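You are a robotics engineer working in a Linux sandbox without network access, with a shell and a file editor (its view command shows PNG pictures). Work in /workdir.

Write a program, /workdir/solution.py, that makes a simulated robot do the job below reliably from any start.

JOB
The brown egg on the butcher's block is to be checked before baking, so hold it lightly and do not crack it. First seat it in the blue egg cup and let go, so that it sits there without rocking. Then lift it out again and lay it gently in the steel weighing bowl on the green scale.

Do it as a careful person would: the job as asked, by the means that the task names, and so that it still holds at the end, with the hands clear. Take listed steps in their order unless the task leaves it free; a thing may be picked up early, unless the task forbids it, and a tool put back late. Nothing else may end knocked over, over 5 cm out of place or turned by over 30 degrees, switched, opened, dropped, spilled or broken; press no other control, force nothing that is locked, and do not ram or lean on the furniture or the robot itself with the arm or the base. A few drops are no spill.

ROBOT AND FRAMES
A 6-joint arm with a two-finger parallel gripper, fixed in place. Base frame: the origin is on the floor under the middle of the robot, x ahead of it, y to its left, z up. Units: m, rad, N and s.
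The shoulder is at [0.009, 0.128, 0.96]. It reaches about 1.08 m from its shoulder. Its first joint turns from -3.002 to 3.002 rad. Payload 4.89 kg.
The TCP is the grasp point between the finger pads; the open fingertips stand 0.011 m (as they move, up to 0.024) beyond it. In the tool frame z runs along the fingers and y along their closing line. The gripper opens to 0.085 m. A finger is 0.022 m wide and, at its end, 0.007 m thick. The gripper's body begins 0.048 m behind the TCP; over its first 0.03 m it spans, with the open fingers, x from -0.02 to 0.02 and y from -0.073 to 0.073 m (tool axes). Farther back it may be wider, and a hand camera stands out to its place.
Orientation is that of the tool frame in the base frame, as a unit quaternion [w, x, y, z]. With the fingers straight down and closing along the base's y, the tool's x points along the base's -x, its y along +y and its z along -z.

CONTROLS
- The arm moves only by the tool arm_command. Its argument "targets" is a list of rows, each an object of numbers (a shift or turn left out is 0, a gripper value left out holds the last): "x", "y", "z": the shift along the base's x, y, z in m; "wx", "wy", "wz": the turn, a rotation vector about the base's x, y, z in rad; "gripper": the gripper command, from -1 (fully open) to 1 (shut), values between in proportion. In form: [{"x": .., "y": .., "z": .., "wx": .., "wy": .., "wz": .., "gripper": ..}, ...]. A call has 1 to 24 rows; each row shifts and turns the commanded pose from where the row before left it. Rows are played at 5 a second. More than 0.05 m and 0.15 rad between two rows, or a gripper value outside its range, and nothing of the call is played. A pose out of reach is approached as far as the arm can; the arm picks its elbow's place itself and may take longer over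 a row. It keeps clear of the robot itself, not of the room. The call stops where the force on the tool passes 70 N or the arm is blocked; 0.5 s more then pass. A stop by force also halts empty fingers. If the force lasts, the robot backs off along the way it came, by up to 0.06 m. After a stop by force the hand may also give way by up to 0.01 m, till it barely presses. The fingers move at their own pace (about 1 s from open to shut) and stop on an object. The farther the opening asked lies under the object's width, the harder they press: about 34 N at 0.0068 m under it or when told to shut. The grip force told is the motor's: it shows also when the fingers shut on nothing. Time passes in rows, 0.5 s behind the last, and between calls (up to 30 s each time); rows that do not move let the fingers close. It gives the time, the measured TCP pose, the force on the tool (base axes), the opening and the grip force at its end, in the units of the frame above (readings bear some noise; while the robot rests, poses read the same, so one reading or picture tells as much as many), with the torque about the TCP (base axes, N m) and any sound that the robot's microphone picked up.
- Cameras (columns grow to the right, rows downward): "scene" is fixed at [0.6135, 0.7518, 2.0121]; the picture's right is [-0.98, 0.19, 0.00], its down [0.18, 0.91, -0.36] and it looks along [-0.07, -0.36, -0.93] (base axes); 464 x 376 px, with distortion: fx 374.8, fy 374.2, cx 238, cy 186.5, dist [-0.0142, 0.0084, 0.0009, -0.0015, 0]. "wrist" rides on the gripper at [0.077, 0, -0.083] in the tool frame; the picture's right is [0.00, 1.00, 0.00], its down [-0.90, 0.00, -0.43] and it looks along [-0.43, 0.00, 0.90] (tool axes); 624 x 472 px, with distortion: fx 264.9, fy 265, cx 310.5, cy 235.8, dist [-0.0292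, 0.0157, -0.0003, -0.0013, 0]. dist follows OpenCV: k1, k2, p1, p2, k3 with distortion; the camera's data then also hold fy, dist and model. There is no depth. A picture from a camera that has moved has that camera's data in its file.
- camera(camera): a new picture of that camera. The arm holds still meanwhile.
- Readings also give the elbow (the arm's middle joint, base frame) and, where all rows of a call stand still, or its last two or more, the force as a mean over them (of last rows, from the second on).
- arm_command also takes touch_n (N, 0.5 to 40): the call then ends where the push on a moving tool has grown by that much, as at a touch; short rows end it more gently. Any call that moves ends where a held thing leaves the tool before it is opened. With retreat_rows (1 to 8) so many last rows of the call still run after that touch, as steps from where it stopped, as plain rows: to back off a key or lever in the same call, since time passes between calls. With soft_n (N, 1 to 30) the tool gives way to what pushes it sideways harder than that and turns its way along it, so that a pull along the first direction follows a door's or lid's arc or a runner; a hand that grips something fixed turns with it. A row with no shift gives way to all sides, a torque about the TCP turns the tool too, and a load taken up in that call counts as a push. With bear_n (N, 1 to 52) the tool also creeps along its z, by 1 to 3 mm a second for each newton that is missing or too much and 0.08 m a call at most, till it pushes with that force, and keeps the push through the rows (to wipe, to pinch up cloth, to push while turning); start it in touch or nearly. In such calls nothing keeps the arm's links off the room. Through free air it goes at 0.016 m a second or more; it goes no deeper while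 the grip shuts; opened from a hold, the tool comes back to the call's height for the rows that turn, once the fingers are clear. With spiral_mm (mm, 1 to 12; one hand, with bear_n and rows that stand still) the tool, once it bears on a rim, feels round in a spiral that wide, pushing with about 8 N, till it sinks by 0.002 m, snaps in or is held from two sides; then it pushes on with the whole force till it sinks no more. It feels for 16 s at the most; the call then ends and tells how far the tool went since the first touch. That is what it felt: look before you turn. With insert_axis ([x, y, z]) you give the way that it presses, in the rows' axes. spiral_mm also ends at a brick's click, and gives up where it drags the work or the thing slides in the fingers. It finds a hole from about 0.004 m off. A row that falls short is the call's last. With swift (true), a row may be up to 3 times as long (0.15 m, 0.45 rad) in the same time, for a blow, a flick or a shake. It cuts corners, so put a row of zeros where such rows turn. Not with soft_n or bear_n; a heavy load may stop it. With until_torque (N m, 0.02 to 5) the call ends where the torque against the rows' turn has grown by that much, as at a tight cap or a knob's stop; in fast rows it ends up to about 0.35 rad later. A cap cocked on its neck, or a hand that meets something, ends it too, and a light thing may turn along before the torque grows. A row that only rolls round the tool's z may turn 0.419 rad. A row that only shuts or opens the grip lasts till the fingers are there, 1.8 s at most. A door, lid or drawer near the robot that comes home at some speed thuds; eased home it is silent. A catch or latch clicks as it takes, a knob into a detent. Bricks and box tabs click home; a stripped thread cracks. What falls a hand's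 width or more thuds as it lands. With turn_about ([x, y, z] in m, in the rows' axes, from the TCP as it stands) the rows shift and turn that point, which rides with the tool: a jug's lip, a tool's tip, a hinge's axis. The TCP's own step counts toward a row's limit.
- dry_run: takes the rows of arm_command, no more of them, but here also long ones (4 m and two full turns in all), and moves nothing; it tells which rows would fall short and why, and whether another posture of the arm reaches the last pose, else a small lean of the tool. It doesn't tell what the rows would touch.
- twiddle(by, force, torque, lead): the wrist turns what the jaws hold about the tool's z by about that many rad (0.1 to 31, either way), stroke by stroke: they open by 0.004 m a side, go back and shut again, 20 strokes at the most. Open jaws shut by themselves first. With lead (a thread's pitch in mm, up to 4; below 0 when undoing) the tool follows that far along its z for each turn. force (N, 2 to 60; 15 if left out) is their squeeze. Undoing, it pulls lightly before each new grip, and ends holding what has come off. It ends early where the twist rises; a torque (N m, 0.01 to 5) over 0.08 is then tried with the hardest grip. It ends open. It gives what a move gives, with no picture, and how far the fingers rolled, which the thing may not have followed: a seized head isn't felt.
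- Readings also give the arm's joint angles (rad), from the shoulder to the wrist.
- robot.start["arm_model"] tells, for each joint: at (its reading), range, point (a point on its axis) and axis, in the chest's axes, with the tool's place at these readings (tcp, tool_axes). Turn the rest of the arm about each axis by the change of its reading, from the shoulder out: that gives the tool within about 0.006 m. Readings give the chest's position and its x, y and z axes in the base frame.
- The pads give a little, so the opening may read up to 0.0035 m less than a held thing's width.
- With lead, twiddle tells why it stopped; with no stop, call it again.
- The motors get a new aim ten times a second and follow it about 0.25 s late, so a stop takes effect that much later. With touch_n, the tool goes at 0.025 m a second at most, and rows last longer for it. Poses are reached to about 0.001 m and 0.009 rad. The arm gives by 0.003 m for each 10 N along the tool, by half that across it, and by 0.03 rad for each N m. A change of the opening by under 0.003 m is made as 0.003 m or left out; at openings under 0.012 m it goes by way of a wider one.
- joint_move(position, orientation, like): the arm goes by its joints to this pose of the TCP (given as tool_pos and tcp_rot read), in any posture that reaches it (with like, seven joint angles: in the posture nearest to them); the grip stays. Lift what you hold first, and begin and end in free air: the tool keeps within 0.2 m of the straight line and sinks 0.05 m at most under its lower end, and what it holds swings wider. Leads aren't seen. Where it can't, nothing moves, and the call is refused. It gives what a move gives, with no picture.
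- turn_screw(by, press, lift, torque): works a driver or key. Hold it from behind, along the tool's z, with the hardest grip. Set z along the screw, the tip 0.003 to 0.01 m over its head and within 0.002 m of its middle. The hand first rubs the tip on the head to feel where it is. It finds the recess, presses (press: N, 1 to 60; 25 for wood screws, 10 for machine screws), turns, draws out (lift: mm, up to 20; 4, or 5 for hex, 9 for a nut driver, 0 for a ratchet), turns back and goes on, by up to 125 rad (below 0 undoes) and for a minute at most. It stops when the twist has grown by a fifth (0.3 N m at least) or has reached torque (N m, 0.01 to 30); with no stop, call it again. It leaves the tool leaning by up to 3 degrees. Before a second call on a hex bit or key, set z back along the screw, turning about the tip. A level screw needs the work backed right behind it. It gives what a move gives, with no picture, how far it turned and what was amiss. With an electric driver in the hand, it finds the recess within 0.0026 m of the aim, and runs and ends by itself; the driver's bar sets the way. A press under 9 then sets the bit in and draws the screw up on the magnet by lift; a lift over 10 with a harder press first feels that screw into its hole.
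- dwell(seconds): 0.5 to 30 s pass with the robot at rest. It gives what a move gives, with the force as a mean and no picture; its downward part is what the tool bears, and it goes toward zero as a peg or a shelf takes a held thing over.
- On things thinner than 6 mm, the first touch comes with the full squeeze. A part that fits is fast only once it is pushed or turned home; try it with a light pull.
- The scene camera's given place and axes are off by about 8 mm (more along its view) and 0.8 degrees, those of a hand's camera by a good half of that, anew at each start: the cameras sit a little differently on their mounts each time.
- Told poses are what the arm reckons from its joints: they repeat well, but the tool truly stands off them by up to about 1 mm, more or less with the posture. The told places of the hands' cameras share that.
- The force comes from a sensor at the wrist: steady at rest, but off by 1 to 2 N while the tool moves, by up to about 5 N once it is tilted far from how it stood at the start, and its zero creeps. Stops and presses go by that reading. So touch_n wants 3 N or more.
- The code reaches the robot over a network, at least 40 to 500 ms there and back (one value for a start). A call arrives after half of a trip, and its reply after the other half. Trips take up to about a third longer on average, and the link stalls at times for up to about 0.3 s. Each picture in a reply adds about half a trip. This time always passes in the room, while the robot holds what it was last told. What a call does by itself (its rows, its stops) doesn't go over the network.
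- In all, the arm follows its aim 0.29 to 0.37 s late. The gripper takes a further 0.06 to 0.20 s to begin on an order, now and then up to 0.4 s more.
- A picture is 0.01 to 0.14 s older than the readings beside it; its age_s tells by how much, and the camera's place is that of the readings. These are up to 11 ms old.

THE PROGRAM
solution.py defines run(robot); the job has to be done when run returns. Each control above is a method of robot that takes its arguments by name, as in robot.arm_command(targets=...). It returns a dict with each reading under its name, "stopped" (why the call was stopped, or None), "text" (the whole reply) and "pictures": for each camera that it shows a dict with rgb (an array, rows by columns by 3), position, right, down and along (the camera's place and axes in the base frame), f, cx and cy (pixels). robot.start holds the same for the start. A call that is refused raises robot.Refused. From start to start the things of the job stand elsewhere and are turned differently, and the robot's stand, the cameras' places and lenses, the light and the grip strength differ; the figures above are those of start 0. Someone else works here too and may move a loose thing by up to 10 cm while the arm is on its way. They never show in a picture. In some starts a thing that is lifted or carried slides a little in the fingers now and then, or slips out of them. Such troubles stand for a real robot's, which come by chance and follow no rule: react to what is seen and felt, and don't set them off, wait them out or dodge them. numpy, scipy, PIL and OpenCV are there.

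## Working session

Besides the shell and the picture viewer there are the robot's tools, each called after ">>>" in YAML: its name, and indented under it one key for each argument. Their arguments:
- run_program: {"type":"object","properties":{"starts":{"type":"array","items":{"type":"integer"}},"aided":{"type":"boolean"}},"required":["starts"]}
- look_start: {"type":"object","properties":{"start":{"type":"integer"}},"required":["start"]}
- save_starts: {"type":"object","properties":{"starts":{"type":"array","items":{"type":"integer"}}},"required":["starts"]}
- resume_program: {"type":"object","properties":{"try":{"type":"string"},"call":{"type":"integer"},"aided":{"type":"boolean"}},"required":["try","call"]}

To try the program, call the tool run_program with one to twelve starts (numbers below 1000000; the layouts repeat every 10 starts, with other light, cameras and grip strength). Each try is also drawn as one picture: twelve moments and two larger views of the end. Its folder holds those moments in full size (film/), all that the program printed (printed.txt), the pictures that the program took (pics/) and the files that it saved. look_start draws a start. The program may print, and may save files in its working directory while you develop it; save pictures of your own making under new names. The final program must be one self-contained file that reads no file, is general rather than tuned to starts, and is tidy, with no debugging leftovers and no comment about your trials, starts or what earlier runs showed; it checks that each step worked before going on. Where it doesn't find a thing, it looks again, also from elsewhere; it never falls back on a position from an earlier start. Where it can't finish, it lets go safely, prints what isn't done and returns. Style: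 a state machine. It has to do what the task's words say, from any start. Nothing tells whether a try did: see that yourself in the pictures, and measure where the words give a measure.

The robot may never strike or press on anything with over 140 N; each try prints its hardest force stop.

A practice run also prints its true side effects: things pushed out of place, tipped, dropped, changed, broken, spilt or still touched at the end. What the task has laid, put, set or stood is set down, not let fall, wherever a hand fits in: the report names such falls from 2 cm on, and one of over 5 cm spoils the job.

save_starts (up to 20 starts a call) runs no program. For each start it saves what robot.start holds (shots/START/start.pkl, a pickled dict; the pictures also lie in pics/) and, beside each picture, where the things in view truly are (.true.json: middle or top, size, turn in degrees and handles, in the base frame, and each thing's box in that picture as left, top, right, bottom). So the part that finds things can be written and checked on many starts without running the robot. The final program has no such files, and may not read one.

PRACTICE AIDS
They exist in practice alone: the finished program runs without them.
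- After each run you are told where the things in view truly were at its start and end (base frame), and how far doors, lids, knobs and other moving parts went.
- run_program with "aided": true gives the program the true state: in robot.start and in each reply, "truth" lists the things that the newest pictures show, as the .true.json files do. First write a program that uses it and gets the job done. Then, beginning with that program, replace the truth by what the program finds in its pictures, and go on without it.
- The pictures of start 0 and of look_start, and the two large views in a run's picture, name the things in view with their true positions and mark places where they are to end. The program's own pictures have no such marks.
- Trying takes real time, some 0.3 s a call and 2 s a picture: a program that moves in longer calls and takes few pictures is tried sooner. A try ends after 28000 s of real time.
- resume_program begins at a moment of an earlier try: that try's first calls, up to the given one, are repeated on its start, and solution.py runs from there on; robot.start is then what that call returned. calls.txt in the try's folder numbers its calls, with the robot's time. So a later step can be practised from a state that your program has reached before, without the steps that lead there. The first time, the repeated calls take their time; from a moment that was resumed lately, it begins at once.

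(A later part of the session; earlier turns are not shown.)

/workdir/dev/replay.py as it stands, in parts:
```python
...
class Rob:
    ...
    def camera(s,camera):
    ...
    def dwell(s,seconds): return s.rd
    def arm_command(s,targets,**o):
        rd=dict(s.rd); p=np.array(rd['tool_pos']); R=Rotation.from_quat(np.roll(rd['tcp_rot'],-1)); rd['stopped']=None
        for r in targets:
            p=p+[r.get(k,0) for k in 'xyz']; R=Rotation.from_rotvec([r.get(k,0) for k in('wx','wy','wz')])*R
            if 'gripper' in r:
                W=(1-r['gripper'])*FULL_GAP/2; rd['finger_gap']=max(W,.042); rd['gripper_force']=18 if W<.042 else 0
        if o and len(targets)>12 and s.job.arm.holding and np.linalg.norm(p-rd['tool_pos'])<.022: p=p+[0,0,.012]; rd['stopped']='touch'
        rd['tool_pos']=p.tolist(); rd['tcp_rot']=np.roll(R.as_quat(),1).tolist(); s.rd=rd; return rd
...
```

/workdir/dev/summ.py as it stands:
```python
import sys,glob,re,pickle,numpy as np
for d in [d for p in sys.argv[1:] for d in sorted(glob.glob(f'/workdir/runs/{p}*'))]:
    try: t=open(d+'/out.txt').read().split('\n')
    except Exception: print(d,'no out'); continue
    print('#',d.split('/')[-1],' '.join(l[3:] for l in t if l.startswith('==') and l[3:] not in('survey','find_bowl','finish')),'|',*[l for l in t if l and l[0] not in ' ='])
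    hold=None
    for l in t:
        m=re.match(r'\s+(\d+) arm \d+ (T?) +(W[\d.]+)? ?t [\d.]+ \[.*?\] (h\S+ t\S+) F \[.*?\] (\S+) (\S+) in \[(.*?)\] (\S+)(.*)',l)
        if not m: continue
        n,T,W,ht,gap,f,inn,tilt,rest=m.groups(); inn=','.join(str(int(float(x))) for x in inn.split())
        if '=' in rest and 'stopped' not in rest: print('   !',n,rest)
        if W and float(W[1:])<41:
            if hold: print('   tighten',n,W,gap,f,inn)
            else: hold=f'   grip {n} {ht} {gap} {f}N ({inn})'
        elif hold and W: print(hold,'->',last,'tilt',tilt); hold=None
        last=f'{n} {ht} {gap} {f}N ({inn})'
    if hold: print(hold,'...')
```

>>> run_program:
  starts: [329,347,366,323,308,364,314,372,335,370]
  aided: true

```text
start 329: the program ran to its end; ended at 148 s after 84 calls; force stops 0; side effects: none; picture: runs/019_start329/film.png
truly, at the start (base frame, m): egg middle [0.783, 0.471, 0.948], turned -25.0 degrees; egg cup middle [0.713, 0.094, 0.944], turned 31.0 degrees; scale bowl top [0.425, 0.665, 1.14], turned 98.0 degrees
truly, at the end (base frame, m): egg middle [0.422, 0.661, 1.159], turned -31.0 degrees; egg cup middle [0.712, 0.095, 0.944], turned 32.0 degrees; scale bowl top [0.425, 0.665, 1.14], turned 98.0 degrees; egg cup middle [0.734, 0.22, 0.944], turned 90.0 degrees; flapjack middle [0.466, 0.375, 0.937], turned 75.0 degrees
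truly, parts that move: scale needle turns from -80 (shut) to 420 (open) degrees: 0 at the start, 0 to 0 on the way, 0 at the end; group lock lever turns from 0 (shut) to 80 (open) degrees: 0.3 at the start, 0.3 to 0.3 on the way, 0.3 at the end; espresso mode dial turns from 0 (shut) to 120 (open) degrees: 0 at the start, 0 to 0 on the way, 0 at the end; espresso machine drip tray slides from 0 (shut) to 90 (open) mm: 0 at the start, 0 to 0 on the way, 0 at the end; steam valve turns from 0 (shut) to 120 (open) degrees: 0 at the start, 0 to 0 on the way, 0 at the end; processor whisk turns from 0 (shut) to 360 (open) degrees: 0 at the start, 0 to 0 on the way, 0 at the end; food processor dial turns from 0 (shut) to 120 (open) degrees: 0 at the start, 0 to 0 on the way, 0 at the end

start 347: the program ran to its end; ended at 183 s after 91 calls; force stops 0; side effects: none; picture: runs/019_start347/film.png
truly, at the start (base frame, m): egg middle [0.646, 0.295, 0.948], turned 112.0 degrees; egg cup middle [0.931, 0.205, 0.944], turned -125.0 degrees; scale bowl top [0.475, 0.665, 1.14], turned 98.0 degrees
truly, at the end (base frame, m): egg middle [0.482, 0.654, 1.159], turned 90.0 degrees; egg cup middle [0.931, 0.205, 0.944], turned -125.0 degrees; scale bowl top [0.475, 0.665, 1.14], turned 98.0 degrees; dark green cloth middle [0.47, 0.389, 0.961], its own corners [[0.533, 0.272, 0.923], [0.576, 0.484, 0.975], [0.428, 0.514, 0.943], [0.37, 0.304, 0.926]], 84% lying open; clear food box lid middle [0.5, 0.435, 0.968], turned 78.0 degrees
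truly, parts that move: scale cradle slides from -3 (shut) to 18 (open) mm: 0 at the start, 0 to 0 on the way, 0 at the end; group lock lever turns from 0 (shut) to 80 (open) degrees: 0.3 at the start, 0.3 to 0.3 on the way, 0.3 at the end; espresso mode dial turns from 0 (shut) to 120 (open) degrees: 0 at the start, 0 to 0 on the way, 0 at the end; processor whisk turns from 0 (shut) to 360 (open) degrees: 0 at the start, 0 to 0 on the way, 0 at the end; food processor dial turns from 0 (shut) to 120 (open) degrees: 0 at the start, 0 to 0 on the way, 0 at the end

start 366: the program ran to its end; ended at 160 s after 83 calls; force stops 0; side effects: none; picture: runs/019_start366/film.png
truly, at the start (base frame, m): egg middle [0.741, 0.29, 0.948], turned -38.0 degrees; egg cup middle [0.549, 0.013, 0.944], turned 62.0 degrees; scale bowl top [0.475, 0.665, 1.14], turned 98.0 degrees; dark green cloth middle [0.47, 0.389, 0.961], its own corners [[0.533, 0.272, 0.923], [0.576, 0.484, 0.975], [0.428, 0.514, 0.943], [0.37, 0.304, 0.926]], 84% lying open; clear food box lid middle [0.5, 0.435, 0.968], turned 78.0 degrees; clear food box middle [0.5, 0.435, 0.944], turned 78.0 degrees
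truly, at the end (base frame, m): egg middle [0.461, 0.661, 1.159], turned -48.0 degrees; egg cup middle [0.549, 0.014, 0.944], turned 62.0 degrees; scale bowl top [0.475, 0.665, 1.14], turned 98.0 degrees; dark green cloth middle [0.47, 0.389, 0.961], its own corners [[0.533, 0.272, 0.923], [0.576, 0.484, 0.975], [0.428, 0.514, 0.943], [0.37, 0.304, 0.926]], 84% lying open; clear food box lid middle [0.5, 0.435, 0.968], turned 78.0 degrees; egg cup middle [0.9, 0.095, 0.944], turned 90.0 degrees
truly, parts that move: scale cradle slides from -3 (shut) to 18 (open) mm: 0 at the start, 0 to 0 on the way, 0 at the end; group lock lever turns from 0 (shut) to 80 (open) degrees: 0.3 at the start, 0.3 to 0.3 on the way, 0.3 at the end; espresso mode dial turns from 0 (shut) to 120 (open) degrees: 0 at the start, 0 to 0 on the way, 0 at the end; food processor dial turns from 0 (shut) to 120 (open) degrees: 0 at the start, 0 to 0 on the way, 0 at the end; processor whisk turns from 0 (shut) to 360 (open) degrees: 0 at the start, 0 to 0 on the way, 0 at the end

start 323: the program ran to its end; ended at 138 s after 78 calls; force stops 0; side effects: none; picture: runs/019_start323/film.png
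truly, at the start (base frame, m): egg middle [0.759, 0.323, 0.948], turned -155.0 degrees; egg cup middle [0.684, 0.419, 0.944], turned 78.0 degrees; scale bowl top [0.475, 0.715, 1.14], turned 98.0 degrees
truly, at the end (base frame, m): egg middle [0.481, 0.715, 1.16], turned 168.0 degrees; egg cup middle [0.683, 0.419, 0.944], turned 78.0 degrees; scale bowl top [0.475, 0.715, 1.14], turned 98.0 degrees; egg cup middle [0.9, 0.219, 0.944], turned 90.0 degrees; flapjack middle [0.516, 0.424, 0.937], turned 75.0 degrees
truly, parts that move: espresso mode dial turns from 0 (shut) to 120 (open) degrees: 0 at the start, 0 to 0 on the way, 0 at the end; group lock lever turns from 0 (shut) to 80 (open) degrees: 0.3 at the start, 0.3 to 0.3 on the way, 0.3 at the end; espresso machine drip tray slides from 0 (shut) to 90 (open) mm: 0 at the start, 0 to 0 on the way, 0 at the end; processor whisk turns from 0 (shut) to 360 (open) degrees: 0 at the start, 0 to 0 on the way, 0 at the end

start 308: the program ran to its end; ended at 142 s after 82 calls; force stops 0; side effects: none; picture: runs/019_start308/film.png
truly, at the start (base frame, m): egg middle [0.861, 0.406, 0.948], turned 80.0 degrees; egg cup middle [0.622, 0.302, 0.944], turned 149.0 degrees; scale bowl top [0.425, 0.665, 1.14], turned 98.0 degrees; dark green cloth middle [0.42, 0.389, 0.961], its own corners [[0.483, 0.272, 0.923], [0.526, 0.484, 0.975], [0.378, 0.514, 0.943], [0.32, 0.304, 0.926]], 84% lying open; clear food box lid middle [0.45, 0.435, 0.968], turned 78.0 degrees
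truly, at the end (base frame, m): egg middle [0.43, 0.662, 1.159], turned -161.0 degrees; egg cup middle [0.621, 0.303, 0.944], turned 148.0 degrees; scale bowl top [0.425, 0.665, 1.14], turned 98.0 degrees; egg cup middle [0.85, 0.156, 0.944], turned 90.0 degrees
truly, parts that move: scale needle turns from -80 (shut) to 420 (open) degrees: 0 at the start, 0 to 0 on the way, 0 at the end; group lock lever turns from 0 (shut) to 80 (open) degrees: 0.3 at the start, 0.3 to 0.3 on the way, 0.3 at the end; espresso mode dial turns from 0 (shut) to 120 (open) degrees: 0 at the start, 0 to 0 on the way, 0 at the end; espresso machine drip tray slides from 0 (shut) to 90 (open) mm: 0 at the start, 0 to 0 on the way, 0 at the end; processor whisk turns from 0 (shut) to 360 (open) degrees: 0 at the start, 0 to 0 on the way, 0 at the end; food processor dial turns from 0 (shut) to 120 (open) degrees: 0 at the start, 0 to 0 on the way, 0 at the end

start 364: the program ran to its end; ended at 164 s after 81 calls; force stops 0; side effects: none; picture: runs/019_start364/film.png
truly, at the start (base frame, m): egg middle [0.696, 0.301, 0.948], turned -15.0 degrees; egg cup middle [0.745, 0.421, 0.944], turned 82.0 degrees; scale bowl top [0.475, 0.665, 1.14], turned 98.0 degrees; dark green cloth middle [0.47, 0.388, 0.961], its own corners [[0.533, 0.272, 0.923], [0.577, 0.484, 0.975], [0.428, 0.513, 0.943], [0.37, 0.304, 0.926]], 84% lying open
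truly, at the end (base frame, m): egg middle [0.463, 0.67, 1.16], turned -55.0 degrees; egg cup middle [0.746, 0.421, 0.944], turned 82.0 degrees; scale bowl top [0.475, 0.665, 1.14], turned 98.0 degrees; dark green cloth middle [0.47, 0.388, 0.961], its own corners [[0.533, 0.272, 0.923], [0.577, 0.484, 0.975], [0.428, 0.513, 0.943], [0.37, 0.304, 0.926]], 84% lying open; clear food box lid middle [0.5, 0.435, 0.968], turned 78.0 degrees
truly, parts that move: group lock lever turns from 0 (shut) to 80 (open) degrees: 0.3 at the start, 0.3 to 0.3 on the way, 0.3 at the end; espresso mode dial turns from 0 (shut) to 120 (open) degrees: 0 at the start, 0 to 0 on the way, 0 at the end; espresso machine drip tray slides from 0 (shut) to 90 (open) mm: 0 at the start, 0 to 0 on the way, 0 at the end; processor whisk turns from 0 (shut) to 360 (open) degrees: 0 at the start, 0 to 0 on the way, 0 at the end

start 314: the program ran to its end; ended at 144 s after 82 calls; force stops 0; side effects: none; picture: runs/019_start314/film.png
truly, at the start (base frame, m): egg middle [0.696, 0.301, 0.948], turned -15.0 degrees; egg cup middle [0.745, 0.421, 0.944], turned 82.0 degrees; scale bowl top [0.475, 0.665, 1.14], turned 98.0 degrees
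truly, at the end (base frame, m): egg middle [0.475, 0.659, 1.159], turned -40.0 degrees; egg cup middle [0.744, 0.422, 0.944], turned 81.0 degrees; scale bowl top [0.475, 0.665, 1.14], turned 98.0 degrees; dark green cloth middle [0.47, 0.389, 0.961], its own corners [[0.533, 0.272, 0.923], [0.576, 0.484, 0.975], [0.428, 0.514, 0.943], [0.37, 0.304, 0.926]], 84% lying open; clear food box lid middle [0.5, 0.435, 0.968], turned 78.0 degrees
truly, parts that move: group lock lever turns from 0 (shut) to 80 (open) degrees: 0.3 at the start, 0.3 to 0.3 on the way, 0.3 at the end; espresso mode dial turns from 0 (shut) to 120 (open) degrees: 0 at the start, 0 to 0 on the way, 0 at the end; espresso machine drip tray slides from 0 (shut) to 90 (open) mm: 0 at the start, 0 to 0 on the way, 0 at the end; processor whisk turns from 0 (shut) to 360 (open) degrees: 0 at the start, 0 to 0 on the way, 0 at the end; food processor dial turns from 0 (shut) to 120 (open) degrees: 0 at the start, 0 to 0 on the way, 0 at the end

start 372: the program ran to its end; ended at 141 s after 80 calls; force stops 0; side effects: none; picture: runs/019_start372/film.png
truly, at the start (base frame, m): egg middle [0.692, 0.492, 0.948], turned -84.0 degrees; egg cup middle [0.574, 0.183, 0.944], turned 39.0 degrees; scale bowl top [0.425, 0.615, 1.14], turned 98.0 degrees; dark green cloth middle [0.42, 0.339, 0.961], its own corners [[0.483, 0.222, 0.923], [0.526, 0.434, 0.975], [0.378, 0.464, 0.943], [0.32, 0.254, 0.926]], 84% lying open; clear food box lid middle [0.45, 0.385, 0.968], turned 78.0 degrees; steel weighing bowl middle [0.425, 0.615, 1.172], turned 98.0 degrees
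truly, at the end (base frame, m): egg middle [0.422, 0.623, 1.16], turned -60.0 degrees; egg cup middle [0.574, 0.183, 0.944], turned 39.0 degrees; scale bowl top [0.425, 0.615, 1.14], turned 98.0 degrees; egg cup middle [0.81, 0.17, 0.944], turned 90.0 degrees; clear food box lid middle [0.45, 0.385, 0.968], turned 78.0 degrees; dark green cloth middle [0.42, 0.339, 0.961], its own corners [[0.483, 0.222, 0.923], [0.526, 0.434, 0.975], [0.378, 0.464, 0.943], [0.32, 0.254, 0.926]], 84% lying open; flapjack middle [0.477, 0.379, 0.937], turned 81.0 degrees
truly, parts that move: group lock lever turns from 0 (shut) to 80 (open) degrees: 0.3 at the start, 0.3 to 0.3 on the way, 0.3 at the end; espresso mode dial turns from 0 (shut) to 120 (open) degrees: 0 at the start, 0 to 0 on the way, 0 at the end; scale cradle slides from -3 (shut) to 18 (open) mm: 0 at the start, 0 to 0 on the way, 0 at the end; scale needle turns from -80 (shut) to 420 (open) degrees: 0 at the start, 0 to 0 on the way, 0 at the end; processor whisk turns from 0 (shut) to 360 (open) degrees: 0 at the start, 0 to 0 on the way, 0 at the end; espresso machine drip tray slides from 0 (shut) to 90 (open) mm: 0 at the start, 0 to 0 on the way, 0 at the end; food processor dial turns from 0 (shut) to 120 (open) degrees: 0 at the start, 0 to 0 on the way, 0 at the end

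start 335: the program ran to its end; ended at 168 s after 83 calls; force stops 0; side effects: none; picture: runs/019_start335/film.png
truly, at the start (base frame, m): egg middle [0.88, 0.326, 0.948], turned 124.0 degrees; egg cup middle [0.971, 0.086, 0.944], turned 76.0 degrees; scale bowl top [0.475, 0.665, 1.14], turned 98.0 degrees
truly, at the end (base frame, m): egg middle [0.486, 0.694, 1.167], turned 139.0 degrees; egg cup middle [0.97, 0.086, 0.944], turned 75.0 degrees; scale bowl top [0.475, 0.665, 1.14], turned 98.0 degrees; dark green cloth middle [0.47, 0.389, 0.961], its own corners [[0.533, 0.272, 0.923], [0.576, 0.484, 0.975], [0.428, 0.514, 0.943], [0.37, 0.304, 0.926]], 84% lying open; clear food box lid middle [0.5, 0.435, 0.968], turned 78.0 degrees
truly, parts that move: group lock lever turns from 0 (shut) to 80 (open) degrees: 0.3 at the start, 0.3 to 0.3 on the way, 0.3 at the end; processor whisk turns from 0 (shut) to 360 (open) degrees: 0 at the start, 0 to 0 on the way, 0 at the end; food processor dial turns from 0 (shut) to 120 (open) degrees: 0 at the start, 0 to 0 on the way, 0 at the end; espresso mode dial turns from 0 (shut) to 120 (open) degrees: 0 at the start, 0 to 0 on the way, 0 at the end

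start 370: the program ran to its end; ended at 208 s after 119 calls; force stops 0; side effects: none; picture: runs/019_start370/film.png
truly, at the start (base frame, m): egg middle [0.939, 0.489, 0.948], turned -144.0 degrees; egg cup middle [0.655, 0.414, 0.944], turned 136.0 degrees; scale bowl top [0.425, 0.715, 1.14], turned 98.0 degrees
truly, at the end (base frame, m): egg middle [0.428, 0.714, 1.16], turned -174.0 degrees; egg cup middle [0.654, 0.416, 0.944], turned 136.0 degrees; scale bowl top [0.425, 0.715, 1.14], turned 98.0 degrees; egg cup middle [0.85, 0.383, 0.944], turned 90.0 degrees
truly, parts that move: scale needle turns from -80 (shut) to 420 (open) degrees: 0 at the start, 0 to 0 on the way, 0 at the end; group lock lever turns from 0 (shut) to 80 (open) degrees: 0.3 at the start, 0.3 to 0.3 on the way, 0.3 at the end; espresso mode dial turns from 0 (shut) to 120 (open) degrees: 0 at the start, 0 to 0 on the way, 0 at the end; steam valve turns from 0 (shut) to 120 (open) degrees: 0 at the start, 0 to 0 on the way, 0 at the end; espresso machine drip tray slides from 0 (shut) to 90 (open) mm: 0 at the start, 0 to 0 on the way, 0 at the end; processor whisk turns from 0 (shut) to 360 (open) degrees: 0 at the start, 0 to 0 on the way, 0 at the end; food processor dial turns from 0 (shut) to 120 (open) degrees: 0 at the start, 0 to 0 on the way, 0 at the end
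```

```bash
cd /workdir/dev; python3 summ.py 019 | cut -c1-260; echo; sed -n '/== lay/,$p' ../runs/019_start335/out.txt | cut -c1-210
```

```text
# 019_start308 find_cup find_egg pick_up sight_cup seat check_seat pick_up lay check_bowl | Done: the egg sat still in the blue cup and now lies in the weighing bowl. OFFSET [  5.  -3. -49.]
   grip 32 h39 t15 0.0421 19.0N (-1,0,14) -> 45 h40 t15 0.0418 19.3N (-1,0,14) tilt 5
   grip 64 h40 t0 0.0418 19.2N (-1,0,11) -> 73 h73 t40 0.041 18.5N (-3,0,11) tilt 43
# 019_start314 find_cup find_egg pick_up sight_cup seat check_seat pick_up lay check_bowl | Done: the egg sat still in the blue cup and now lies in the weighing bowl. OFFSET [  0.  -6. -49.]
   grip 32 h38 t-0 0.0424 17.2N (0,0,10) -> 43 h43 t0 0.0424 16.8N (0,1,10) tilt 4
   grip 61 h43 t-0 0.042 17.1N (0,1,10) -> 72 h70 t40 0.042 17.0N (0,0,11) tilt 98
# 019_start323 find_cup find_egg pick_up sight_cup seat check_seat pick_up lay check_bowl | Done: the egg sat still in the blue cup and now lies in the weighing bowl. OFFSET [  6.   0. -48.]
   grip 31 h36 t0 0.042 20.4N (0,-1,9) -> 42 h46 t0 0.042 20.5N (0,-1,9) tilt 3
   grip 60 h46 t0 0.0425 20.6N (-2,-1,11) -> 69 h72 t40 0.0425 20.7N (-2,-1,11) tilt 94
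# 019_start329 find_cup find_egg pick_up sight_cup seat check_seat pick_up lay check_bowl | Done: the egg sat still in the blue cup and now lies in the weighing bowl. OFFSET [ -3.  -4. -49.]
   grip 32 h45 t5 0.0416 4.5N (0,0,13) -> 45 h20 t5 0.0416 4.5N (-1,0,12) tilt 1
   grip 64 h20 t-0 0.0416 4.1N (-2,0,11) -> 74 h73 t40 0.0416 4.2N (-1,0,11) tilt 98
# 019_start335 find_cup find_egg pick_up sight_cup seat check_seat pick_up lay check_bowl | Done: the egg sat still in the blue cup and now lies in the weighing bowl. OFFSET [ 11.  29. -41.]
   grip 31 h34 t20 0.0428 18.2N (-2,1,15) -> 43 h17 t20 0.0428 18.7N (-2,0,13) tilt 1
   tighten 70 W36.0 0.0403 14.9 -5,0,16
   grip 62 h27 t20 0.0418 16.6N (-2,0,14) -> 74 h70 t40 0.0397 14.8N (-2,1,22) tilt 19
# 019_start347 find_cup find_egg pick_up sight_cup seat check_seat pick_up lay check_bowl | Done: the egg sat still in the blue cup and now lies in the weighing bowl. OFFSET [  7. -11. -49.]
   grip 31 h39 t-15 0.0416 17.2N (2,0,13) -> 49 h165 t-15 0.0406 17.3N (4,0,13) tilt 6
   grip 70 h25 t15 0.0419 18.2N (-1,0,14) -> 82 h70 t40 0.0406 16.1N (0,-1,15) tilt 114
# 019_start364 find_cup find_egg pick_up sight_cup seat check_seat pick_up lay check_bowl | Done: the egg sat still in the blue cup and now lies in the weighing bowl. OFFSET [-12.   5. -48.]
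   grip 32 h37 t0 0.0419 5.3N (-2,-1,10) -> 43 h44 t0 0.0419 5.6N (-1,-1,10) tilt 5
   grip 61 h44 t-0 0.0419 5.6N (-3,-1,12) -> 72 h70 t40 0.0419 5.4N (-3,0,12) tilt 43
# 019_start366 find_cup find_egg pick_up sight_cup seat check_seat pick_up lay check_bowl | Done: the egg sat still in the blue cup and now lies in the weighing bowl. OFFSET [-14.  -4. -49.]
   grip 32 h35 t0 0.0415 17.8N (0,0,11) -> 45 h23 t-0 0.0415 17.3N (-1,0,11) tilt 4
   grip 64 h4 t-0 0.042 17.6N (-1,-1,12) -> 74 h70 t40 0.042 17.7N (-1,0,12) tilt 112
# 019_start370 find_cup find_egg pick_up sight_cup seat check_seat pick_up sight_cup seat check_seat pick_up lay check_bowl | Done: the egg sat still in the blue cup and now lies in the weighing bowl. OFFSET [  3.  -1. -48.]
   grip 31 h41 t40 0.0428 19.1N (-3,-1,15) -> 45 h47 t40 0.0428 19.5N (-3,0,14) tilt 1
   grip 70 h63 t-20 0.0412 19.6N (2,-1,14) -> 80 h47 t-15 0.0412 19.2N (1,-2,14) tilt 7
   grip 99 h47 t0 0.0412 19.1N (-1,-1,12) -> 109 h75 t40 0.0412 19.3N (-1,-1,12) tilt 93
# 019_start372 find_cup find_egg pick_up sight_cup seat check_seat pick_up lay check_bowl | Done: the egg sat still in the blue cup and now lies in the weighing bowl. OFFSET [ -3.   8. -48.]
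   grip 31 h50 t-0 0.042 17.2N (-1,1,11) -> 44 h31 t-0 0.042 17.7N (-2,0,10) tilt 0
   grip 62 h32 t0 0.042 17.6N (-2,0,11) -> 71 h71 t40 0.042 17.1N (-2,0,11) tilt 94

== lay
   64 arm 6   t 123.3 [0.8622, 0.1637, 1.108] h39 t25 F [-0.3, 0.9, -0.4] 0.0412 14.5 in [-3. -1. 15.] 6 
   65 arm 6   t 125.5 [0.7549, 0.2409, 1.1787] h51 t31 F [0.5, 0.2, 0.8] 0.0412 14.7 in [-2. -1. 15.] 11 
   66 arm 5   t 127.5 [0.6703, 0.3032, 1.2363] h60 t35 F [-0.7, -0.2, 0.8] 0.0412 14.2 in [-2. -1. 15.] 14 
   67 arm 5   t 130.1 [0.5854, 0.3657, 1.2928] h70 t40 F [-0.8, -0.4, 1.1] 0.0412 16.7 in [-3. -0. 16.] 19 
   68 arm 6   t 132.3 [0.5193, 0.4887, 1.2921] h70 t40 F [-0.9, -0.3, 1.0] 0.0412 16.3 in [-3.  0. 14.] 19 
   69 arm 6   t 134.5 [0.4555, 0.6121, 1.293] h70 t40 F [-0.1, -0.5, 1.2] 0.0403 15.2 in [-5.  0. 16.] 18 
   70 arm 2  W36.0 t 135.9 [0.4555, 0.6119, 1.2931] h70 t40 F [-0.2, -0.1, 1.3] 0.0403 14.9 in [-5.  0. 16.] 18 
   71 pic wrist
 > measure_hold table 0.92 egg[[ 0.5  1.  -2.1] sc0.83 lean23] cup[[0.7 0.8 0. ] sc0.00 lean0]  held [-5.2  0.4 18.2] true egg [0.458 0.618 1.278] 18
   72 arm 24 T  t 142.2 [0.4802, 0.6834, 1.2105] h70 t40 F [-0.7, -0.1, 1.7] 0.04 16.1 in [-3.  0. 20.] 19 
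   73 arm 6 T  t 144.3 [0.4804, 0.6823, 1.1909] h70 t40 F [-0.1, -0.5, 1.3] 0.0397 14.6 in [-2.  0. 23.] 18 
   74 arm 20 T  t 146.9 [0.4802, 0.6825, 1.1853] h70 t40 F [-0.7, 0.5, 3.7] 0.0397 14.8 in [-2.  1. 22.] 18 stopped in row 9: the force on the tool changed by as much a
   75 arm 5  W47.0 t 149.1 [0.4801, 0.6824, 1.1851] h70 t40 F [-1.0, 0.1, 2.3] 0.0471 0.0 in [-2.  2. 22.] 19 
   76 arm 2  W62.0 t 150.9 [0.4802, 0.6824, 1.1851] h70 t40 F [-0.9, 0.0, 2.1] 0.0623 0.1 in [-2.  1. 22.] 19 
   77 arm 9   t 153.7 [0.4668, 0.6442, 1.2947] h70 t40 F [-0.6, 0.3, 1.6] 0.0623 0.0 in [-41.   1. 132.] 19 
 > lay table 0.92 egg[[-2.8 -4.4  1.1] sc0.00 lean23] cup[[0.7 0.8 0. ] sc0.00 lean0] bowl[[-0.2  1.  -0.5] sc0.69 lean0] held [-5.2  0.4 18.2] true egg [0.486 0.694 1.167] 19
== check_bowl
   78 dwe 0   t 156.0 [0.4669, 0.6443, 1.2946] h70 t40 F [-0.6, 0.5, 1.4] 0.0623 0.0 in [-41.   1. 132.] 19 
   79 pic wrist
   80 dwe 0   t 159.6 [0.4669, 0.6443, 1.2946] h70 t40 F [-0.6, 0.6, 1.6] 0.0623 0.1 in [-41.   1. 132.] 19 
   81 pic wrist
 > check_bowl table 0.92 egg[[-2.8 -4.4  1.1] sc0.00 lean23] cup[[0.7 0.8 0. ] sc0.00 lean0]  held [-5.2  0.4 18.2] true egg [0.486 0.694 1.167] 19
== finish
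   82 arm 18   t 165.2 [0.6518, 0.1836, 1.2872] h70 t40 F [-0.8, 0.6, 1.3] 0.0623 0.1 in [ 248. -328.  365.] 19 
   83 arm 7   t 167.6 [0.6525, 0.1831, 1.2909] h29 t40 F [-0.7, 1.7, 1.2] 0.0623 0.1 in [  -0. -528.  159.] 19 
Done: the egg sat still in the blue cup and now lies in the weighing bowl.
 > finish table 0.92 egg[[-2.8 -4.4  1.1] sc0.00 lean23] cup[[0.7 0.8 0. ] sc0.00 lean0]  held [-5.2  0.4 18.2] true egg [0.486 0.694 1.167] 19
OFFSET [ 11.  29. -41.]
```

```bash
cd /workdir/dev; sed -n '/== pick_up/,/== lay/p' ../runs/019_start370/out.txt | cut -c1-175 | grep -v " pic " | head -90
```

```text
== pick_up
   21 arm 1  W62.0 t 50.8 [0.8909, 0.4462, 1.0593] h41 t40 F [1.0, 0.3, -0.5] 0.0624 0.0 in [-22.  -0. 127.] 0 
   22 arm 4   t 52.4 [0.9333, 0.4843, 1.016] h41 t40 F [1.2, 0.1, -0.1] 0.0624 0.1 in [-38.   1.  57.] 0 
 > watch_egg table 0.9191 egg[[ 0.2 -0.4 -0.1] sc0.90 lean0] cup[[-0.8  0.3 -1.4] sc0.93 lean0]  held None true egg [0.939 0.489 0.948] 0
   24 arm 2   t 54.0 [0.9339, 0.4833, 1.0056] h41 t40 F [1.4, 0.7, -0.1] 0.0624 0.0 in [-31.  -1.  49.] 0 
   25 arm 2   t 55.2 [0.9337, 0.4843, 1.0058] h41 t40 F [1.2, 0.4, -0.4] 0.0624 0.0 in [-32.  -0.  49.] 0 
   26 arm 11 T  t 58.2 [0.9337, 0.4844, 0.96] h41 t40 F [1.0, 0.1, 0.4] 0.0624 0.1 in [-2. -0. 14.] 0 
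 > watch_egg table 0.9191 egg[[ 0.3 -0.4  0.1] sc0.84 lean0] cup[[-0.8  0.3 -1.4] sc0.93 lean0]  held None true egg [0.939 0.489 0.948] 0
   28 arm 2   t 59.8 [0.9337, 0.4832, 0.9606] h41 t40 F [1.2, 0.6, -0.3] 0.0624 0.0 in [-2. -1. 15.] 0 
   29 arm 2   t 61.0 [0.9344, 0.4843, 0.961] h41 t40 F [1.3, 0.1, -0.5] 0.0624 0.0 in [-3. -1. 14.] 0 
   30 arm 2  W45.0 t 62.7 [0.9344, 0.4842, 0.961] h41 t40 F [1.2, 0.2, -0.2] 0.0452 0.0 in [-3. -1. 14.] 0 
   31 arm 3  W39.0 t 64.5 [0.9344, 0.4842, 0.9611] h41 t40 F [1.2, 0.5, -0.4] 0.0428 19.1 in [-3. -1. 15.] 0 
   32 arm 4   t 66.1 [0.9344, 0.4842, 0.9964] h41 t40 F [1.2, 0.1, -1.4] 0.0428 19.3 in [-2. -1. 14.] 0 
   33 arm 4   t 67.8 [0.9344, 0.4845, 1.0316] h41 t40 F [1.2, -0.2, -0.8] 0.0428 18.9 in [-3. -1. 14.] 1 
 > pick_up table 0.9191 egg[[  0.3  -1.4 -70.9] sc0.84 lean0] cup[[-0.8  0.3 -1.4] sc0.93 lean0]  held [-3.3 -0.1 14.2] true egg [0.939 0.49  1.019] 1
== sight_cup
   34 arm 6   t 70.0 [0.8027, 0.4327, 1.0315] h43 t40 F [1.7, -0.2, -0.9] 0.0428 19.1 in [-3. -1. 14.] 0 
   35 arm 5   t 71.8 [0.699, 0.3912, 1.0325] h45 t40 F [1.7, 0.4, -0.9] 0.0428 19.0 in [-3. -1. 14.] 1 
   36 arm 5   t 73.7 [0.5936, 0.3492, 1.0316] h47 t40 F [1.1, 0.2, -0.7] 0.0428 19.9 in [-3. -0. 14.] 1 
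 > measure_hold table 0.9191 egg[[ 1.2  0.4 -0. ] sc0.87 lean0] cup[[-0.8  0.3 -1.4] sc0.93 lean0]  held [-2.8 -0.2 14.2] true egg [0.597 0.354 1.019] 1
 > sight_cup table 0.9191 egg[[ 1.2  0.4 -0. ] sc0.87 lean0] cup[[-0.1  0.6 -1.4] sc0.94 lean0]  held [-2.8 -0.2 14.2] true egg [0.597 0.354 1.019] 1
== seat
   38 arm 4   t 75.7 [0.6215, 0.3793, 1.0253] h47 t40 F [1.1, 0.2, -0.9] 0.0428 19.3 in [-2. -1. 14.] 1 
   39 arm 4   t 77.4 [0.6503, 0.4094, 1.0191] h47 t40 F [1.2, 0.1, -0.7] 0.0428 19.2 in [-3. -1. 14.] 0 
   40 arm 2   t 78.6 [0.6503, 0.4094, 1.019] h47 t40 F [1.0, 0.1, -0.8] 0.0428 19.3 in [-3. -1. 13.] 1 
 > measure_hold table 0.9191 egg[[ 0.8 -0.4 -0.7] sc0.00 lean1] cup[[-0.1  0.6 -1.4] sc0.94 lean0]  held [-2.8 -0.2 14.2] true egg [0.654 0.415 1.007] 1
   42 arm 2   t 80.2 [0.6503, 0.4095, 1.0157] h47 t40 F [1.2, -0.3, -1.0] 0.0428 19.4 in [-3. -1. 14.] 1 
   43 arm 2   t 81.4 [0.6503, 0.4083, 1.0155] h47 t40 F [1.1, 0.5, -0.5] 0.0428 19.2 in [-2. -0. 14.] 0 
   44 arm 6 T  t 83.4 [0.6506, 0.4098, 0.9972] h47 t40 F [1.2, 0.4, -0.5] 0.0428 19.1 in [-3. -0. 14.] 1 
   45 arm 19 T  t 85.8 [0.6506, 0.41, 0.9923] h47 t40 F [1.4, 0.0, 0.8] 0.0428 19.5 in [-3. -0. 14.] 1 stopped in row 9: the force on the tool changed by as much a
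   46 arm 5  W47.0 t 87.8 [0.6506, 0.41, 0.9923] h47 t40 F [1.4, 0.0, 0.0] 0.0472 0.1 in [-3. -0. 14.] 1 
   47 arm 2  W62.0 t 89.9 [0.6506, 0.41, 0.9923] h47 t40 F [1.2, 0.2, 0.2] 0.062 0.0 in [-3. -0. 14.] 1 
   48 arm 6   t 91.9 [0.6505, 0.41, 1.047] h47 t40 F [1.2, 0.0, -0.5] 0.062 0.1 in [-38.  -0.  56.] 1 
 > seat table 0.9191 egg[[ 0.2  0.2 -0.4] sc0.00 lean1] cup[[-0.1 -0.4 -1.4] sc0.94 lean0]  held [-2.8 -0.2 14.2] true egg [0.655 0.415 0.98 ] 1
== check_seat
 > watch_egg table 0.9191 egg[[ 0.3 -0.  -0.8] sc0.86 lean1] cup[[-0.1 -0.4 -1.4] sc0.94 lean0]  held [-2.8 -0.2 14.2] true egg [0.655 0.415 0.98 ] 1
   50 dwe 0   t 94.5 [0.6504, 0.41, 1.0469] h47 t40 F [1.2, -0.2, -0.4] 0.062 0.0 in [-37.   0.  56.] 1 
 > watch_egg table 0.9191 egg[[ 0.3  1.1 -0.5] sc0.86 lean8] cup[[-0.1 -0.4 -1.4] sc0.94 lean0]  held [-2.8 -0.2 14.2] true egg [0.655 0.415 0.98 ] 1
   52 dwe 0   t 97.1 [0.6505, 0.41, 1.0469] h47 t40 F [1.1, 0.1, -0.5] 0.062 0.0 in [-37.  -0.  56.] 1 
 > watch_egg table 0.9191 egg[[ 0.7  0.4 -0.9] sc0.86 lean12] cup[[-0.1 -0.4 -1.4] sc0.94 lean0]  held [-2.8 -0.2 14.2] true egg [0.655 0.415 0.98 ] 1
   54 dwe 0   t 99.6 [0.6504, 0.41, 1.0469] h47 t40 F [1.4, 0.2, -0.4] 0.062 0.0 in [-37.   0.  56.] 1 
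 > watch_egg table 0.9191 egg[[ 0.4  1.4 -0.7] sc0.87 lean16] cup[[-0.1 -0.4 -1.4] sc0.94 lean0]  held [-2.8 -0.2 14.2] true egg [0.655 0.415 0.98 ] 1
   56 dwe 0   t 102.2 [0.6504, 0.41, 1.0469] h47 t40 F [1.4, 0.0, -0.6] 0.062 0.0 in [-37.   0.  56.] 1 
 > watch_egg table 0.9191 egg[[ 0.3  1.4 -0.7] sc0.87 lean18] cup[[-0.1 -0.4 -1.4] sc0.94 lean0]  held [-2.8 -0.2 14.2] true egg [0.655 0.415 0.98 ] 1
 > check_seat table 0.9191 egg[[ 0.3  1.4 -0.7] sc0.87 lean18] cup[[ 0.3  1.4 -0.9] sc0.00 lean0]  held [-2.8 -0.2 14.2] true egg [0.655 0.415 0.98 ] 1
== pick_up
   58 arm 1  W62.0 t 103.7 [0.6505, 0.41, 1.0469] h47 t40 F [1.0, 0.0, -0.4] 0.062 0.1 in [-37.  -0.  56.] 1 
   59 arm 10   t 106.7 [0.656, 0.4176, 1.0481] h64 t-20 F [-0.3, 0.1, -0.2] 0.062 0.0 in [21.  0. 65.] 1 
 > watch_egg table 0.9191 egg[[-0.1 -1.2 -0.7] sc0.81 lean9] cup[[ 0.3  1.4 -0.9] sc0.00 lean0]  held [-2.8 -0.2 14.2] true egg [0.655 0.415 0.98 ] 1
   61 arm 2   t 108.2 [0.656, 0.4169, 1.0372] h63 t-20 F [-0.5, -0.1, -0.1] 0.062 0.1 in [17. -0. 55.] 1 
   62 arm 2   t 109.5 [0.6563, 0.416, 1.0373] h63 t-20 F [-0.1, 0.0, -0.1] 0.062 0.1 in [18. -1. 54.] 1 
   63 arm 10 T  t 112.3 [0.6563, 0.4156, 0.9957] h63 t-20 F [-0.1, -0.6, 0.4] 0.062 0.0 in [ 4. -1. 15.] 1 
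 > watch_egg table 0.9191 egg[[ 0.2  0.1 -1. ] sc0.76 lean6] cup[[ 0.3  1.4 -0.9] sc0.00 lean0]  held [-2.8 -0.2 14.2] true egg [0.655 0.415 0.98 ] 1
   65 arm 2   t 113.9 [0.6562, 0.4175, 0.9958] h63 t-20 F [0.0, 0.2, 0.0] 0.062 0.1 in [ 3.  0. 16.] 1 
   66 arm 2   t 115.2 [0.6562, 0.4174, 0.9969] h63 t-20 F [0.0, -0.1, -0.1] 0.062 0.0 in [ 3. -0. 17.] 1 
   67 arm 2  W45.0 t 116.8 [0.6562, 0.4175, 0.9969] h63 t-20 F [-0.2, 0.0, 0.4] 0.0452 0.0 in [ 3. -0. 17.] 1 
   68 arm 14 T  t 119.8 [0.6567, 0.4173, 0.9908] h63 t-20 F [0.3, 0.1, 0.5] 0.0456 0.3 in [ 1. -0. 11.] 1 stopped in row 12: the force on the tool changed by as much 
   69 arm 2   t 121.0 [0.6565, 0.4173, 0.992] h63 t-20 F [0.2, 0.4, 0.1] 0.0452 0.0 in [ 1. -0. 12.] 1 
   70 arm 3  W39.0 t 123.1 [0.6565, 0.4174, 0.9927] h63 t-20 F [-0.6, -0.1, 2.5] 0.0412 19.6 in [ 2. -1. 14.] 2 
   71 arm 5   t 124.9 [0.6555, 0.4174, 1.0371] h63 t-20 F [0.0, 0.1, -1.0] 0.0412 19.6 in [ 1. -1. 13.] 2 
 > pick_up table 0.9191 egg[[  2.2   0.1 -45. ] sc0.76 lean6] cup[[ 1.3  1.4 -0.9] sc0.00 lean0]  held [ 2.2 -0.1 13.7] true egg [0.653 0.415 1.024] 2
== sight_cup
   72 arm 4   t 126.7 [0.6396, 0.4003, 1.0329] h47 t-15 F [0.6, 0.5, -0.4] 0.0412 19.5 in [ 2. -2. 14.] 5 
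 > measure_hold table 0.9191 egg[[ 1.1  0.1 -0.3] sc0.75 lean2] cup[[ 1.3  1.4 -0.9] sc0.00 lean0]  held [ 3.2 -0.3 13.8] true egg [0.638 0.4   1.019] 5
 > sight_cup table 0.9191 egg[[ 1.1  0.1 -0.3] sc0.75 lean2] cup[[ 0.8  0.3 -0.1] sc0.96 lean0]  held [ 3.2 -0.3 13.8] true egg [0.638 0.4   1.019] 5
== seat
   74 arm 3   t 128.6 [0.6554, 0.4154, 1.0221] h47 t-15 F [-0.1, -0.6, -0.4] 0.0412 19.1 in [ 2. -2. 14.] 5 
   75 arm 2   t 129.8 [0.6554, 0.4153, 1.0221] h47 t-15 F [-0.2, -0.2, -0.4] 0.0412 19.3 in [ 2. -2. 14.] 5 
 > measure_hold table 0.9191 egg[[ 1.9  0.1 -0.1] sc0.00 lean2] cup[[ 0.8  0.3 -0.1] sc0.96 lean0]  held [ 3.2 -0.3 13.8] true egg [0.653 0.415 1.008] 5
   77 arm 2   t 131.4 [0.6553, 0.4152, 1.0179] h47 t-15 F [-0.2, -0.2, -0.5] 0.0412 19.4 in [ 2. -2. 14.] 5 
   78 arm 2   t 132.6 [0.6554, 0.4162, 1.0179] h47 t-15 F [-0.1, -0.3, -0.5] 0.0412 19.4 in [ 2. -2. 14.] 5 
   79 arm 6 T  t 134.7 [0.6552, 0.4156, 0.9998] h47 t-15 F [0.1, 0.0, 0.0] 0.0412 19.8 in [ 2. -1. 14.] 5 
   80 arm 19 T  t 137.6 [0.6557, 0.4155, 0.9929] h47 t-15 F [0.1, -0.1, 0.2] 0.0412 19.2 in [ 1. -2. 14.] 5 stopped in row 11: the force on the tool changed by as much 
   81 arm 5  W47.0 t 139.7 [0.6557, 0.4155, 0.9929] h47 t-15 F [-0.1, -0.3, 0.1] 0.0468 0.0 in [ 2. -1. 14.] 7 
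   82 arm 2  W62.0 t 141.3 [0.6557, 0.4155, 0.9929] h47 t-15 F [-0.1, -0.2, 0.2] 0.0616 0.1 in [ 2. -1. 14.] 7 
   83 arm 6   t 143.3 [0.6548, 0.4156, 1.0478] h47 t-15 F [0.0, -0.2, -0.3] 0.0616 0.1 in [17. -0. 67.] 7 
 > seat table 0.9191 egg[[ 1.2  0.3 -0.3] sc0.00 lean2] cup[[ 0.8  0.3 -0.1] sc0.96 lean0]  held [ 3.2 -0.3 13.8] true egg [0.654 0.415 0.979] 7
== check_seat
 > watch_egg table 0.9191 egg[[ 0.6 -0.8  0.1] sc0.79 lean4] cup[[ 0.8  0.3 -0.1] sc0.96 lean0]  held [ 3.2 -0.3 13.8] true egg [0.654 0.415 0.979] 7
   85 dwe 0   t 145.9 [0.6548, 0.4156, 1.0476] h47 t-15 F [-0.3, -0.3, -0.6] 0.0616 0.1 in [17. -0. 67.] 7 
 > watch_egg table 0.9191 egg[[ 0.8 -0.6  0.1] sc0.78 lean6] cup[[ 0.8  0.3 -0.1] sc0.96 lean0]  held [ 3.2 -0.3 13.8] true egg [0.654 0.415 0.979] 7
 > check_seat table 0.9191 egg[[ 0.8 -0.6  0.1] sc0.78 lean6] cup[[ 0.8 -0.6 -0.9] sc0.00 lean0]  held [ 3.2 -0.3 13.8] true egg [0.654 0.415 0.979] 7
== pick_up
   87 arm 1  W62.0 t 147.5 [0.6548, 0.4156, 1.0476] h47 t-15 F [-0.2, -0.3, -0.5] 0.0616 0.1 in [17. -0. 67.] 7 
   88 arm 4   t 149.1 [0.6553, 0.4148, 1.0449] h47 t0 F [0.4, 0.0, 0.1] 0.0616 0.0 in [-1. -1. 66.] 7 
 > watch_egg table 0.9191 egg[[ 0.7 -0.4  0.1] sc0.76 lean7] cup[[ 0.8 -0.6 -0.9] sc0.00 lean0]  held [ 3.2 -0.3 13.8] true egg [0.654 0.415 0.979] 7
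   90 arm 2   t 150.7 [0.6548, 0.4148, 1.0345] h47 t0 F [-0.1, 0.1, 0.3] 0.0616 0.1 in [-0. -1. 56.] 7 
   91 arm 2   t 152.0 [0.6548, 0.4148, 1.0344] h47 t-0 F [0.1, 0.1, 0.4] 0.0616 0.0 in [-0. -1. 55.] 7 
   92 arm 10 T  t 154.8 [0.655, 0.4145, 0.994] h47 t0 F [0.2, -0.1, -0.2] 0.0616 0.0 in [-0. -1. 15.] 7 
 > watch_egg table 0.9191 egg[[ 0.8 -0.1 -0. ] sc0.74 lean7] cup[[ 0.8 -0.6 -0.9] sc0.00 lean0]  held [ 3.2 -0.3 13.8] true egg [0.654 0.415 0.979] 7
```

```bash
cd /workdir/dev; sed -n 66,76p ../runs/019_start335/calls.txt | cut -c1-160; cat > exp8.py <<'EOF'
import numpy as np
from scipy.spatial.transform import Rotation
W=None
def show(tag,r):
    e=[t for t in r.get('truth') or [] if t['name']=='egg']
    A=Rotation.from_quat(np.roll(r['tcp_rot'],-1)).as_matrix()
    print(tag,r['time'],r['finger_gap'],r['gripper_force'],(A.T@(np.array(e[0]['centre'])-r['tool_pos'])*1000).round().tolist() if e else None,e[0]['tilt'] if e else '',(r['stopped'] or '')[:30])
def run(robot):
    show('start',robot.start)
    if W: show('tight',robot.arm_command(targets=[{'gripper':1-2*W/.085},{}]))
    robot.camera(camera='wrist')
    for i in range(6): show('down',robot.arm_command(targets=[{'x':.001,'y':.003,'z':-.0035}]*4+[{}]))
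    for i in range(3): show('rest',robot.dwell(seconds=2))
EOF
cp exp8.py ../solution.py
```

```text
66 127.5 s arm_command
67 130.1 s arm_command
68 132.3 s arm_command
69 134.5 s arm_command
70 135.9 s arm_command
71 136.2 s camera
72 142.2 s arm_command
73 144.3 s arm_command
74 146.9 s arm_command
75 149.1 s arm_command
76 150.9 s arm_command
```

>>> resume_program:
  try: "019_start335"
  call: 69
  aided: true

```text
start 335: the program ran to its end; ended at 156 s after 10 calls; force stops 0; side effects: hen egg broken; picture: runs/020_start335/film.png
truly, at the start (base frame, m): egg middle [0.88, 0.326, 0.948], turned 124.0 degrees; egg cup middle [0.971, 0.086, 0.944], turned 76.0 degrees; scale bowl top [0.475, 0.665, 1.14], turned 98.0 degrees
truly, at the end (base frame, m): egg cup middle [0.97, 0.086, 0.944], turned 75.0 degrees; scale bowl top [0.475, 0.665, 1.14], turned 98.0 degrees; steel weighing bowl middle [0.475, 0.665, 1.172], turned 98.0 degrees; processor lid middle [0.485, 0.885, 1.234], turned 70.0 degrees; green kitchen scale middle [0.474, 0.665, 1.011], turned 98.0 degrees; processor bowl middle [0.478, 0.867, 1.114], turned 70.0 degrees; processor whisk middle [0.485, 0.885, 1.099], turned to 0.0 degrees (shut 0.0, open 360.0); group lock lever middle [0.708, 0.72, 1.2], turned to 0.3 degrees (shut 0.0, open 80.0); food processor middle [0.485, 0.885, 0.99], turned 70.0 degrees; food processor dial middle [0.564, 0.856, 0.978], turned to 0.0 degrees (shut 0.0, open 120.0); espresso water tank middle [0.707, 0.874, 1.076], turned 47.0 degrees; flapjack middle [0.484, 0.496, 0.937], turned 81.0 degrees; espresso machine middle [0.77, 0.815, 1.085], turned 47.0 degrees; flapjack middle [0.539, 0.484, 0.937], turned 78.0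 degrees; clear food box lid middle [0.5, 0.435, 0.968], turned 78.0 degrees; food processor plug middle [0.585, 0.996, 1.03], turned 0.0 degrees
truly, parts that move: group lock lever turns from 0 (shut) to 80 (open) degrees: 0.3 at the start, 0.3 to 0.3 on the way, 0.3 at the end; processor whisk turns from 0 (shut) to 360 (open) degrees: 0 at the start, 0 to 0 on the way, 0 at the end; food processor dial turns from 0 (shut) to 120 (open) degrees: 0 at the start, 0 to 0 on the way, 0 at the end; espresso mode dial turns from 0 (shut) to 120 (open) degrees: 0 at the start, 0 to 0 on the way, 0 at the end
start 134.5 0.0403 14.8 [-5.0, 0.0, 16.0] 18 
down 137.0 0.0403 15.3 [-4.0, 0.0, 15.0] 18 
down 138.9 0.0403 14.7 [-4.0, 1.0, 15.0] 18 
down 141.6 0.04 16.5 [-3.0, 1.0, 20.0] 19 
down 143.6 0.04 15.7 [-3.0, 1.0, 21.0] 19 
down 145.6 0.04 16.2 [-3.0, 0.0, 20.0] 19 
down 147.8 0.0477 1.1 [-41531.0, -3390.0, 45024.0] 19 stopped in row 5: the held thi
rest 150.6 0.0387 0.1 [-41531.0, -3390.0, 45024.0] 19 
rest 153.4 0.0387 0.1 [-41531.0, -3390.0, 45024.0] 19 
rest 156.2 0.0387 0.1 [-41531.0, -3390.0, 45024.0] 19
```

```bash
cd /workdir/dev; sed 's/^W=None/W=0.036/; s/\[:30\])/[:200])/' exp8.py > ../solution.py; cat ../runs/020_start335/printed.txt | tail -5 | cut -c1-400; ls ../runs/020_start335 ../runs/020_start335/film
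```

```text
down 145.6 0.04 16.2 [-3.0, 0.0, 20.0] 19 
down 147.8 0.0477 1.1 [-41531.0, -3390.0, 45024.0] 19 stopped in row 5: the held thi
rest 150.6 0.0387 0.1 [-41531.0, -3390.0, 45024.0] 19 
rest 153.4 0.0387 0.1 [-41531.0, -3390.0, 45024.0] 19 
rest 156.2 0.0387 0.1 [-41531.0, -3390.0, 45024.0] 19 
../runs/020_start335:
calls.txt
film
film.png
pics
printed.txt
solution.py

../runs/020_start335/film:
00_0s.png
01_12s.png
02_27s.png
03_49s.png
04_62s.png
05_72s.png
06_86s.png
07_98s.png
08_110s.png
09_126s.png
10_142s.png
11_156s.png
```

>>> resume_program:
  try: "019_start335"
  call: 69
  aided: true

```text
start 335: the program ran to its end; ended at 157 s after 11 calls; force stops 0; side effects: hen egg is still touched; picture: runs/021_start335/film.png
truly, at the start (base frame, m): egg middle [0.88, 0.326, 0.948], turned 124.0 degrees; egg cup middle [0.971, 0.086, 0.944], turned 76.0 degrees; scale bowl top [0.475, 0.665, 1.14], turned 98.0 degrees
truly, at the end (base frame, m): egg middle [0.482, 0.691, 1.196], turned 143.0 degrees; egg cup middle [0.97, 0.086, 0.944], turned 75.0 degrees; steel weighing bowl middle [0.475, 0.665, 1.172], turned 98.0 degrees; processor lid middle [0.485, 0.885, 1.234], turned 70.0 degrees; green kitchen scale middle [0.474, 0.665, 1.011], turned 98.0 degrees; processor bowl middle [0.478, 0.867, 1.114], turned 70.0 degrees; processor whisk middle [0.485, 0.885, 1.099], turned to 0.0 degrees (shut 0.0, open 360.0); group lock lever middle [0.708, 0.72, 1.2], turned to 0.3 degrees (shut 0.0, open 80.0); food processor middle [0.485, 0.885, 0.99], turned 70.0 degrees; food processor dial middle [0.564, 0.856, 0.978], turned to 0.0 degrees (shut 0.0, open 120.0); espresso water tank middle [0.707, 0.874, 1.076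], turned 47.0 degrees; flapjack middle [0.484, 0.496, 0.937], turned 81.0 degrees; espresso machine middle [0.77, 0.815, 1.085], turned 47.0 degrees; flapjack middle [0.539, 0.484, 0.937], turned 78.0 degrees; clear food box lid middle [0.5, 0.435, 0.968], turned 78.0 degrees; food processor plug middle [0.585, 0.996, 1.03], turned 0.0 degrees
truly, parts that move: group lock lever turns from 0 (shut) to 80 (open) degrees: 0.3 at the start, 0.3 to 0.3 on the way, 0.3 at the end; processor whisk turns from 0 (shut) to 360 (open) degrees: 0 at the start, 0 to 0 on the way, 0 at the end; espresso mode dial turns from 0 (shut) to 120 (open) degrees: 0 at the start, 0 to 0 on the way, 0 at the end; food processor dial turns from 0 (shut) to 120 (open) degrees: 0 at the start, 0 to 0 on the way, 0 at the end
start 134.5 0.0412 16.0 [-3.0, -0.0, 16.0] 18 
tight 135.9 0.0412 16.1 [-3.0, -0.0, 16.0] 18 
down 138.3 0.0412 16.9 [-3.0, -0.0, 16.0] 18 
down 140.3 0.0412 16.0 [-4.0, -0.0, 15.0] 18 
down 142.2 0.0412 16.4 [-3.0, 0.0, 15.0] 18 
down 144.2 0.0412 16.1 [-3.0, 0.0, 15.0] 18 
down 146.2 0.0412 16.1 [-3.0, -0.0, 16.0] 18 
down 148.2 0.0412 15.9 [-3.0, 0.0, 16.0] 18 
rest 151.0 0.0412 16.0 [-2.0, 0.0, 15.0] 18 
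rest 153.9 0.0412 16.2 [-2.0, 0.0, 15.0] 18 
rest 156.7 0.0412 16.0 [-2.0, 0.0, 15.0] 18
```

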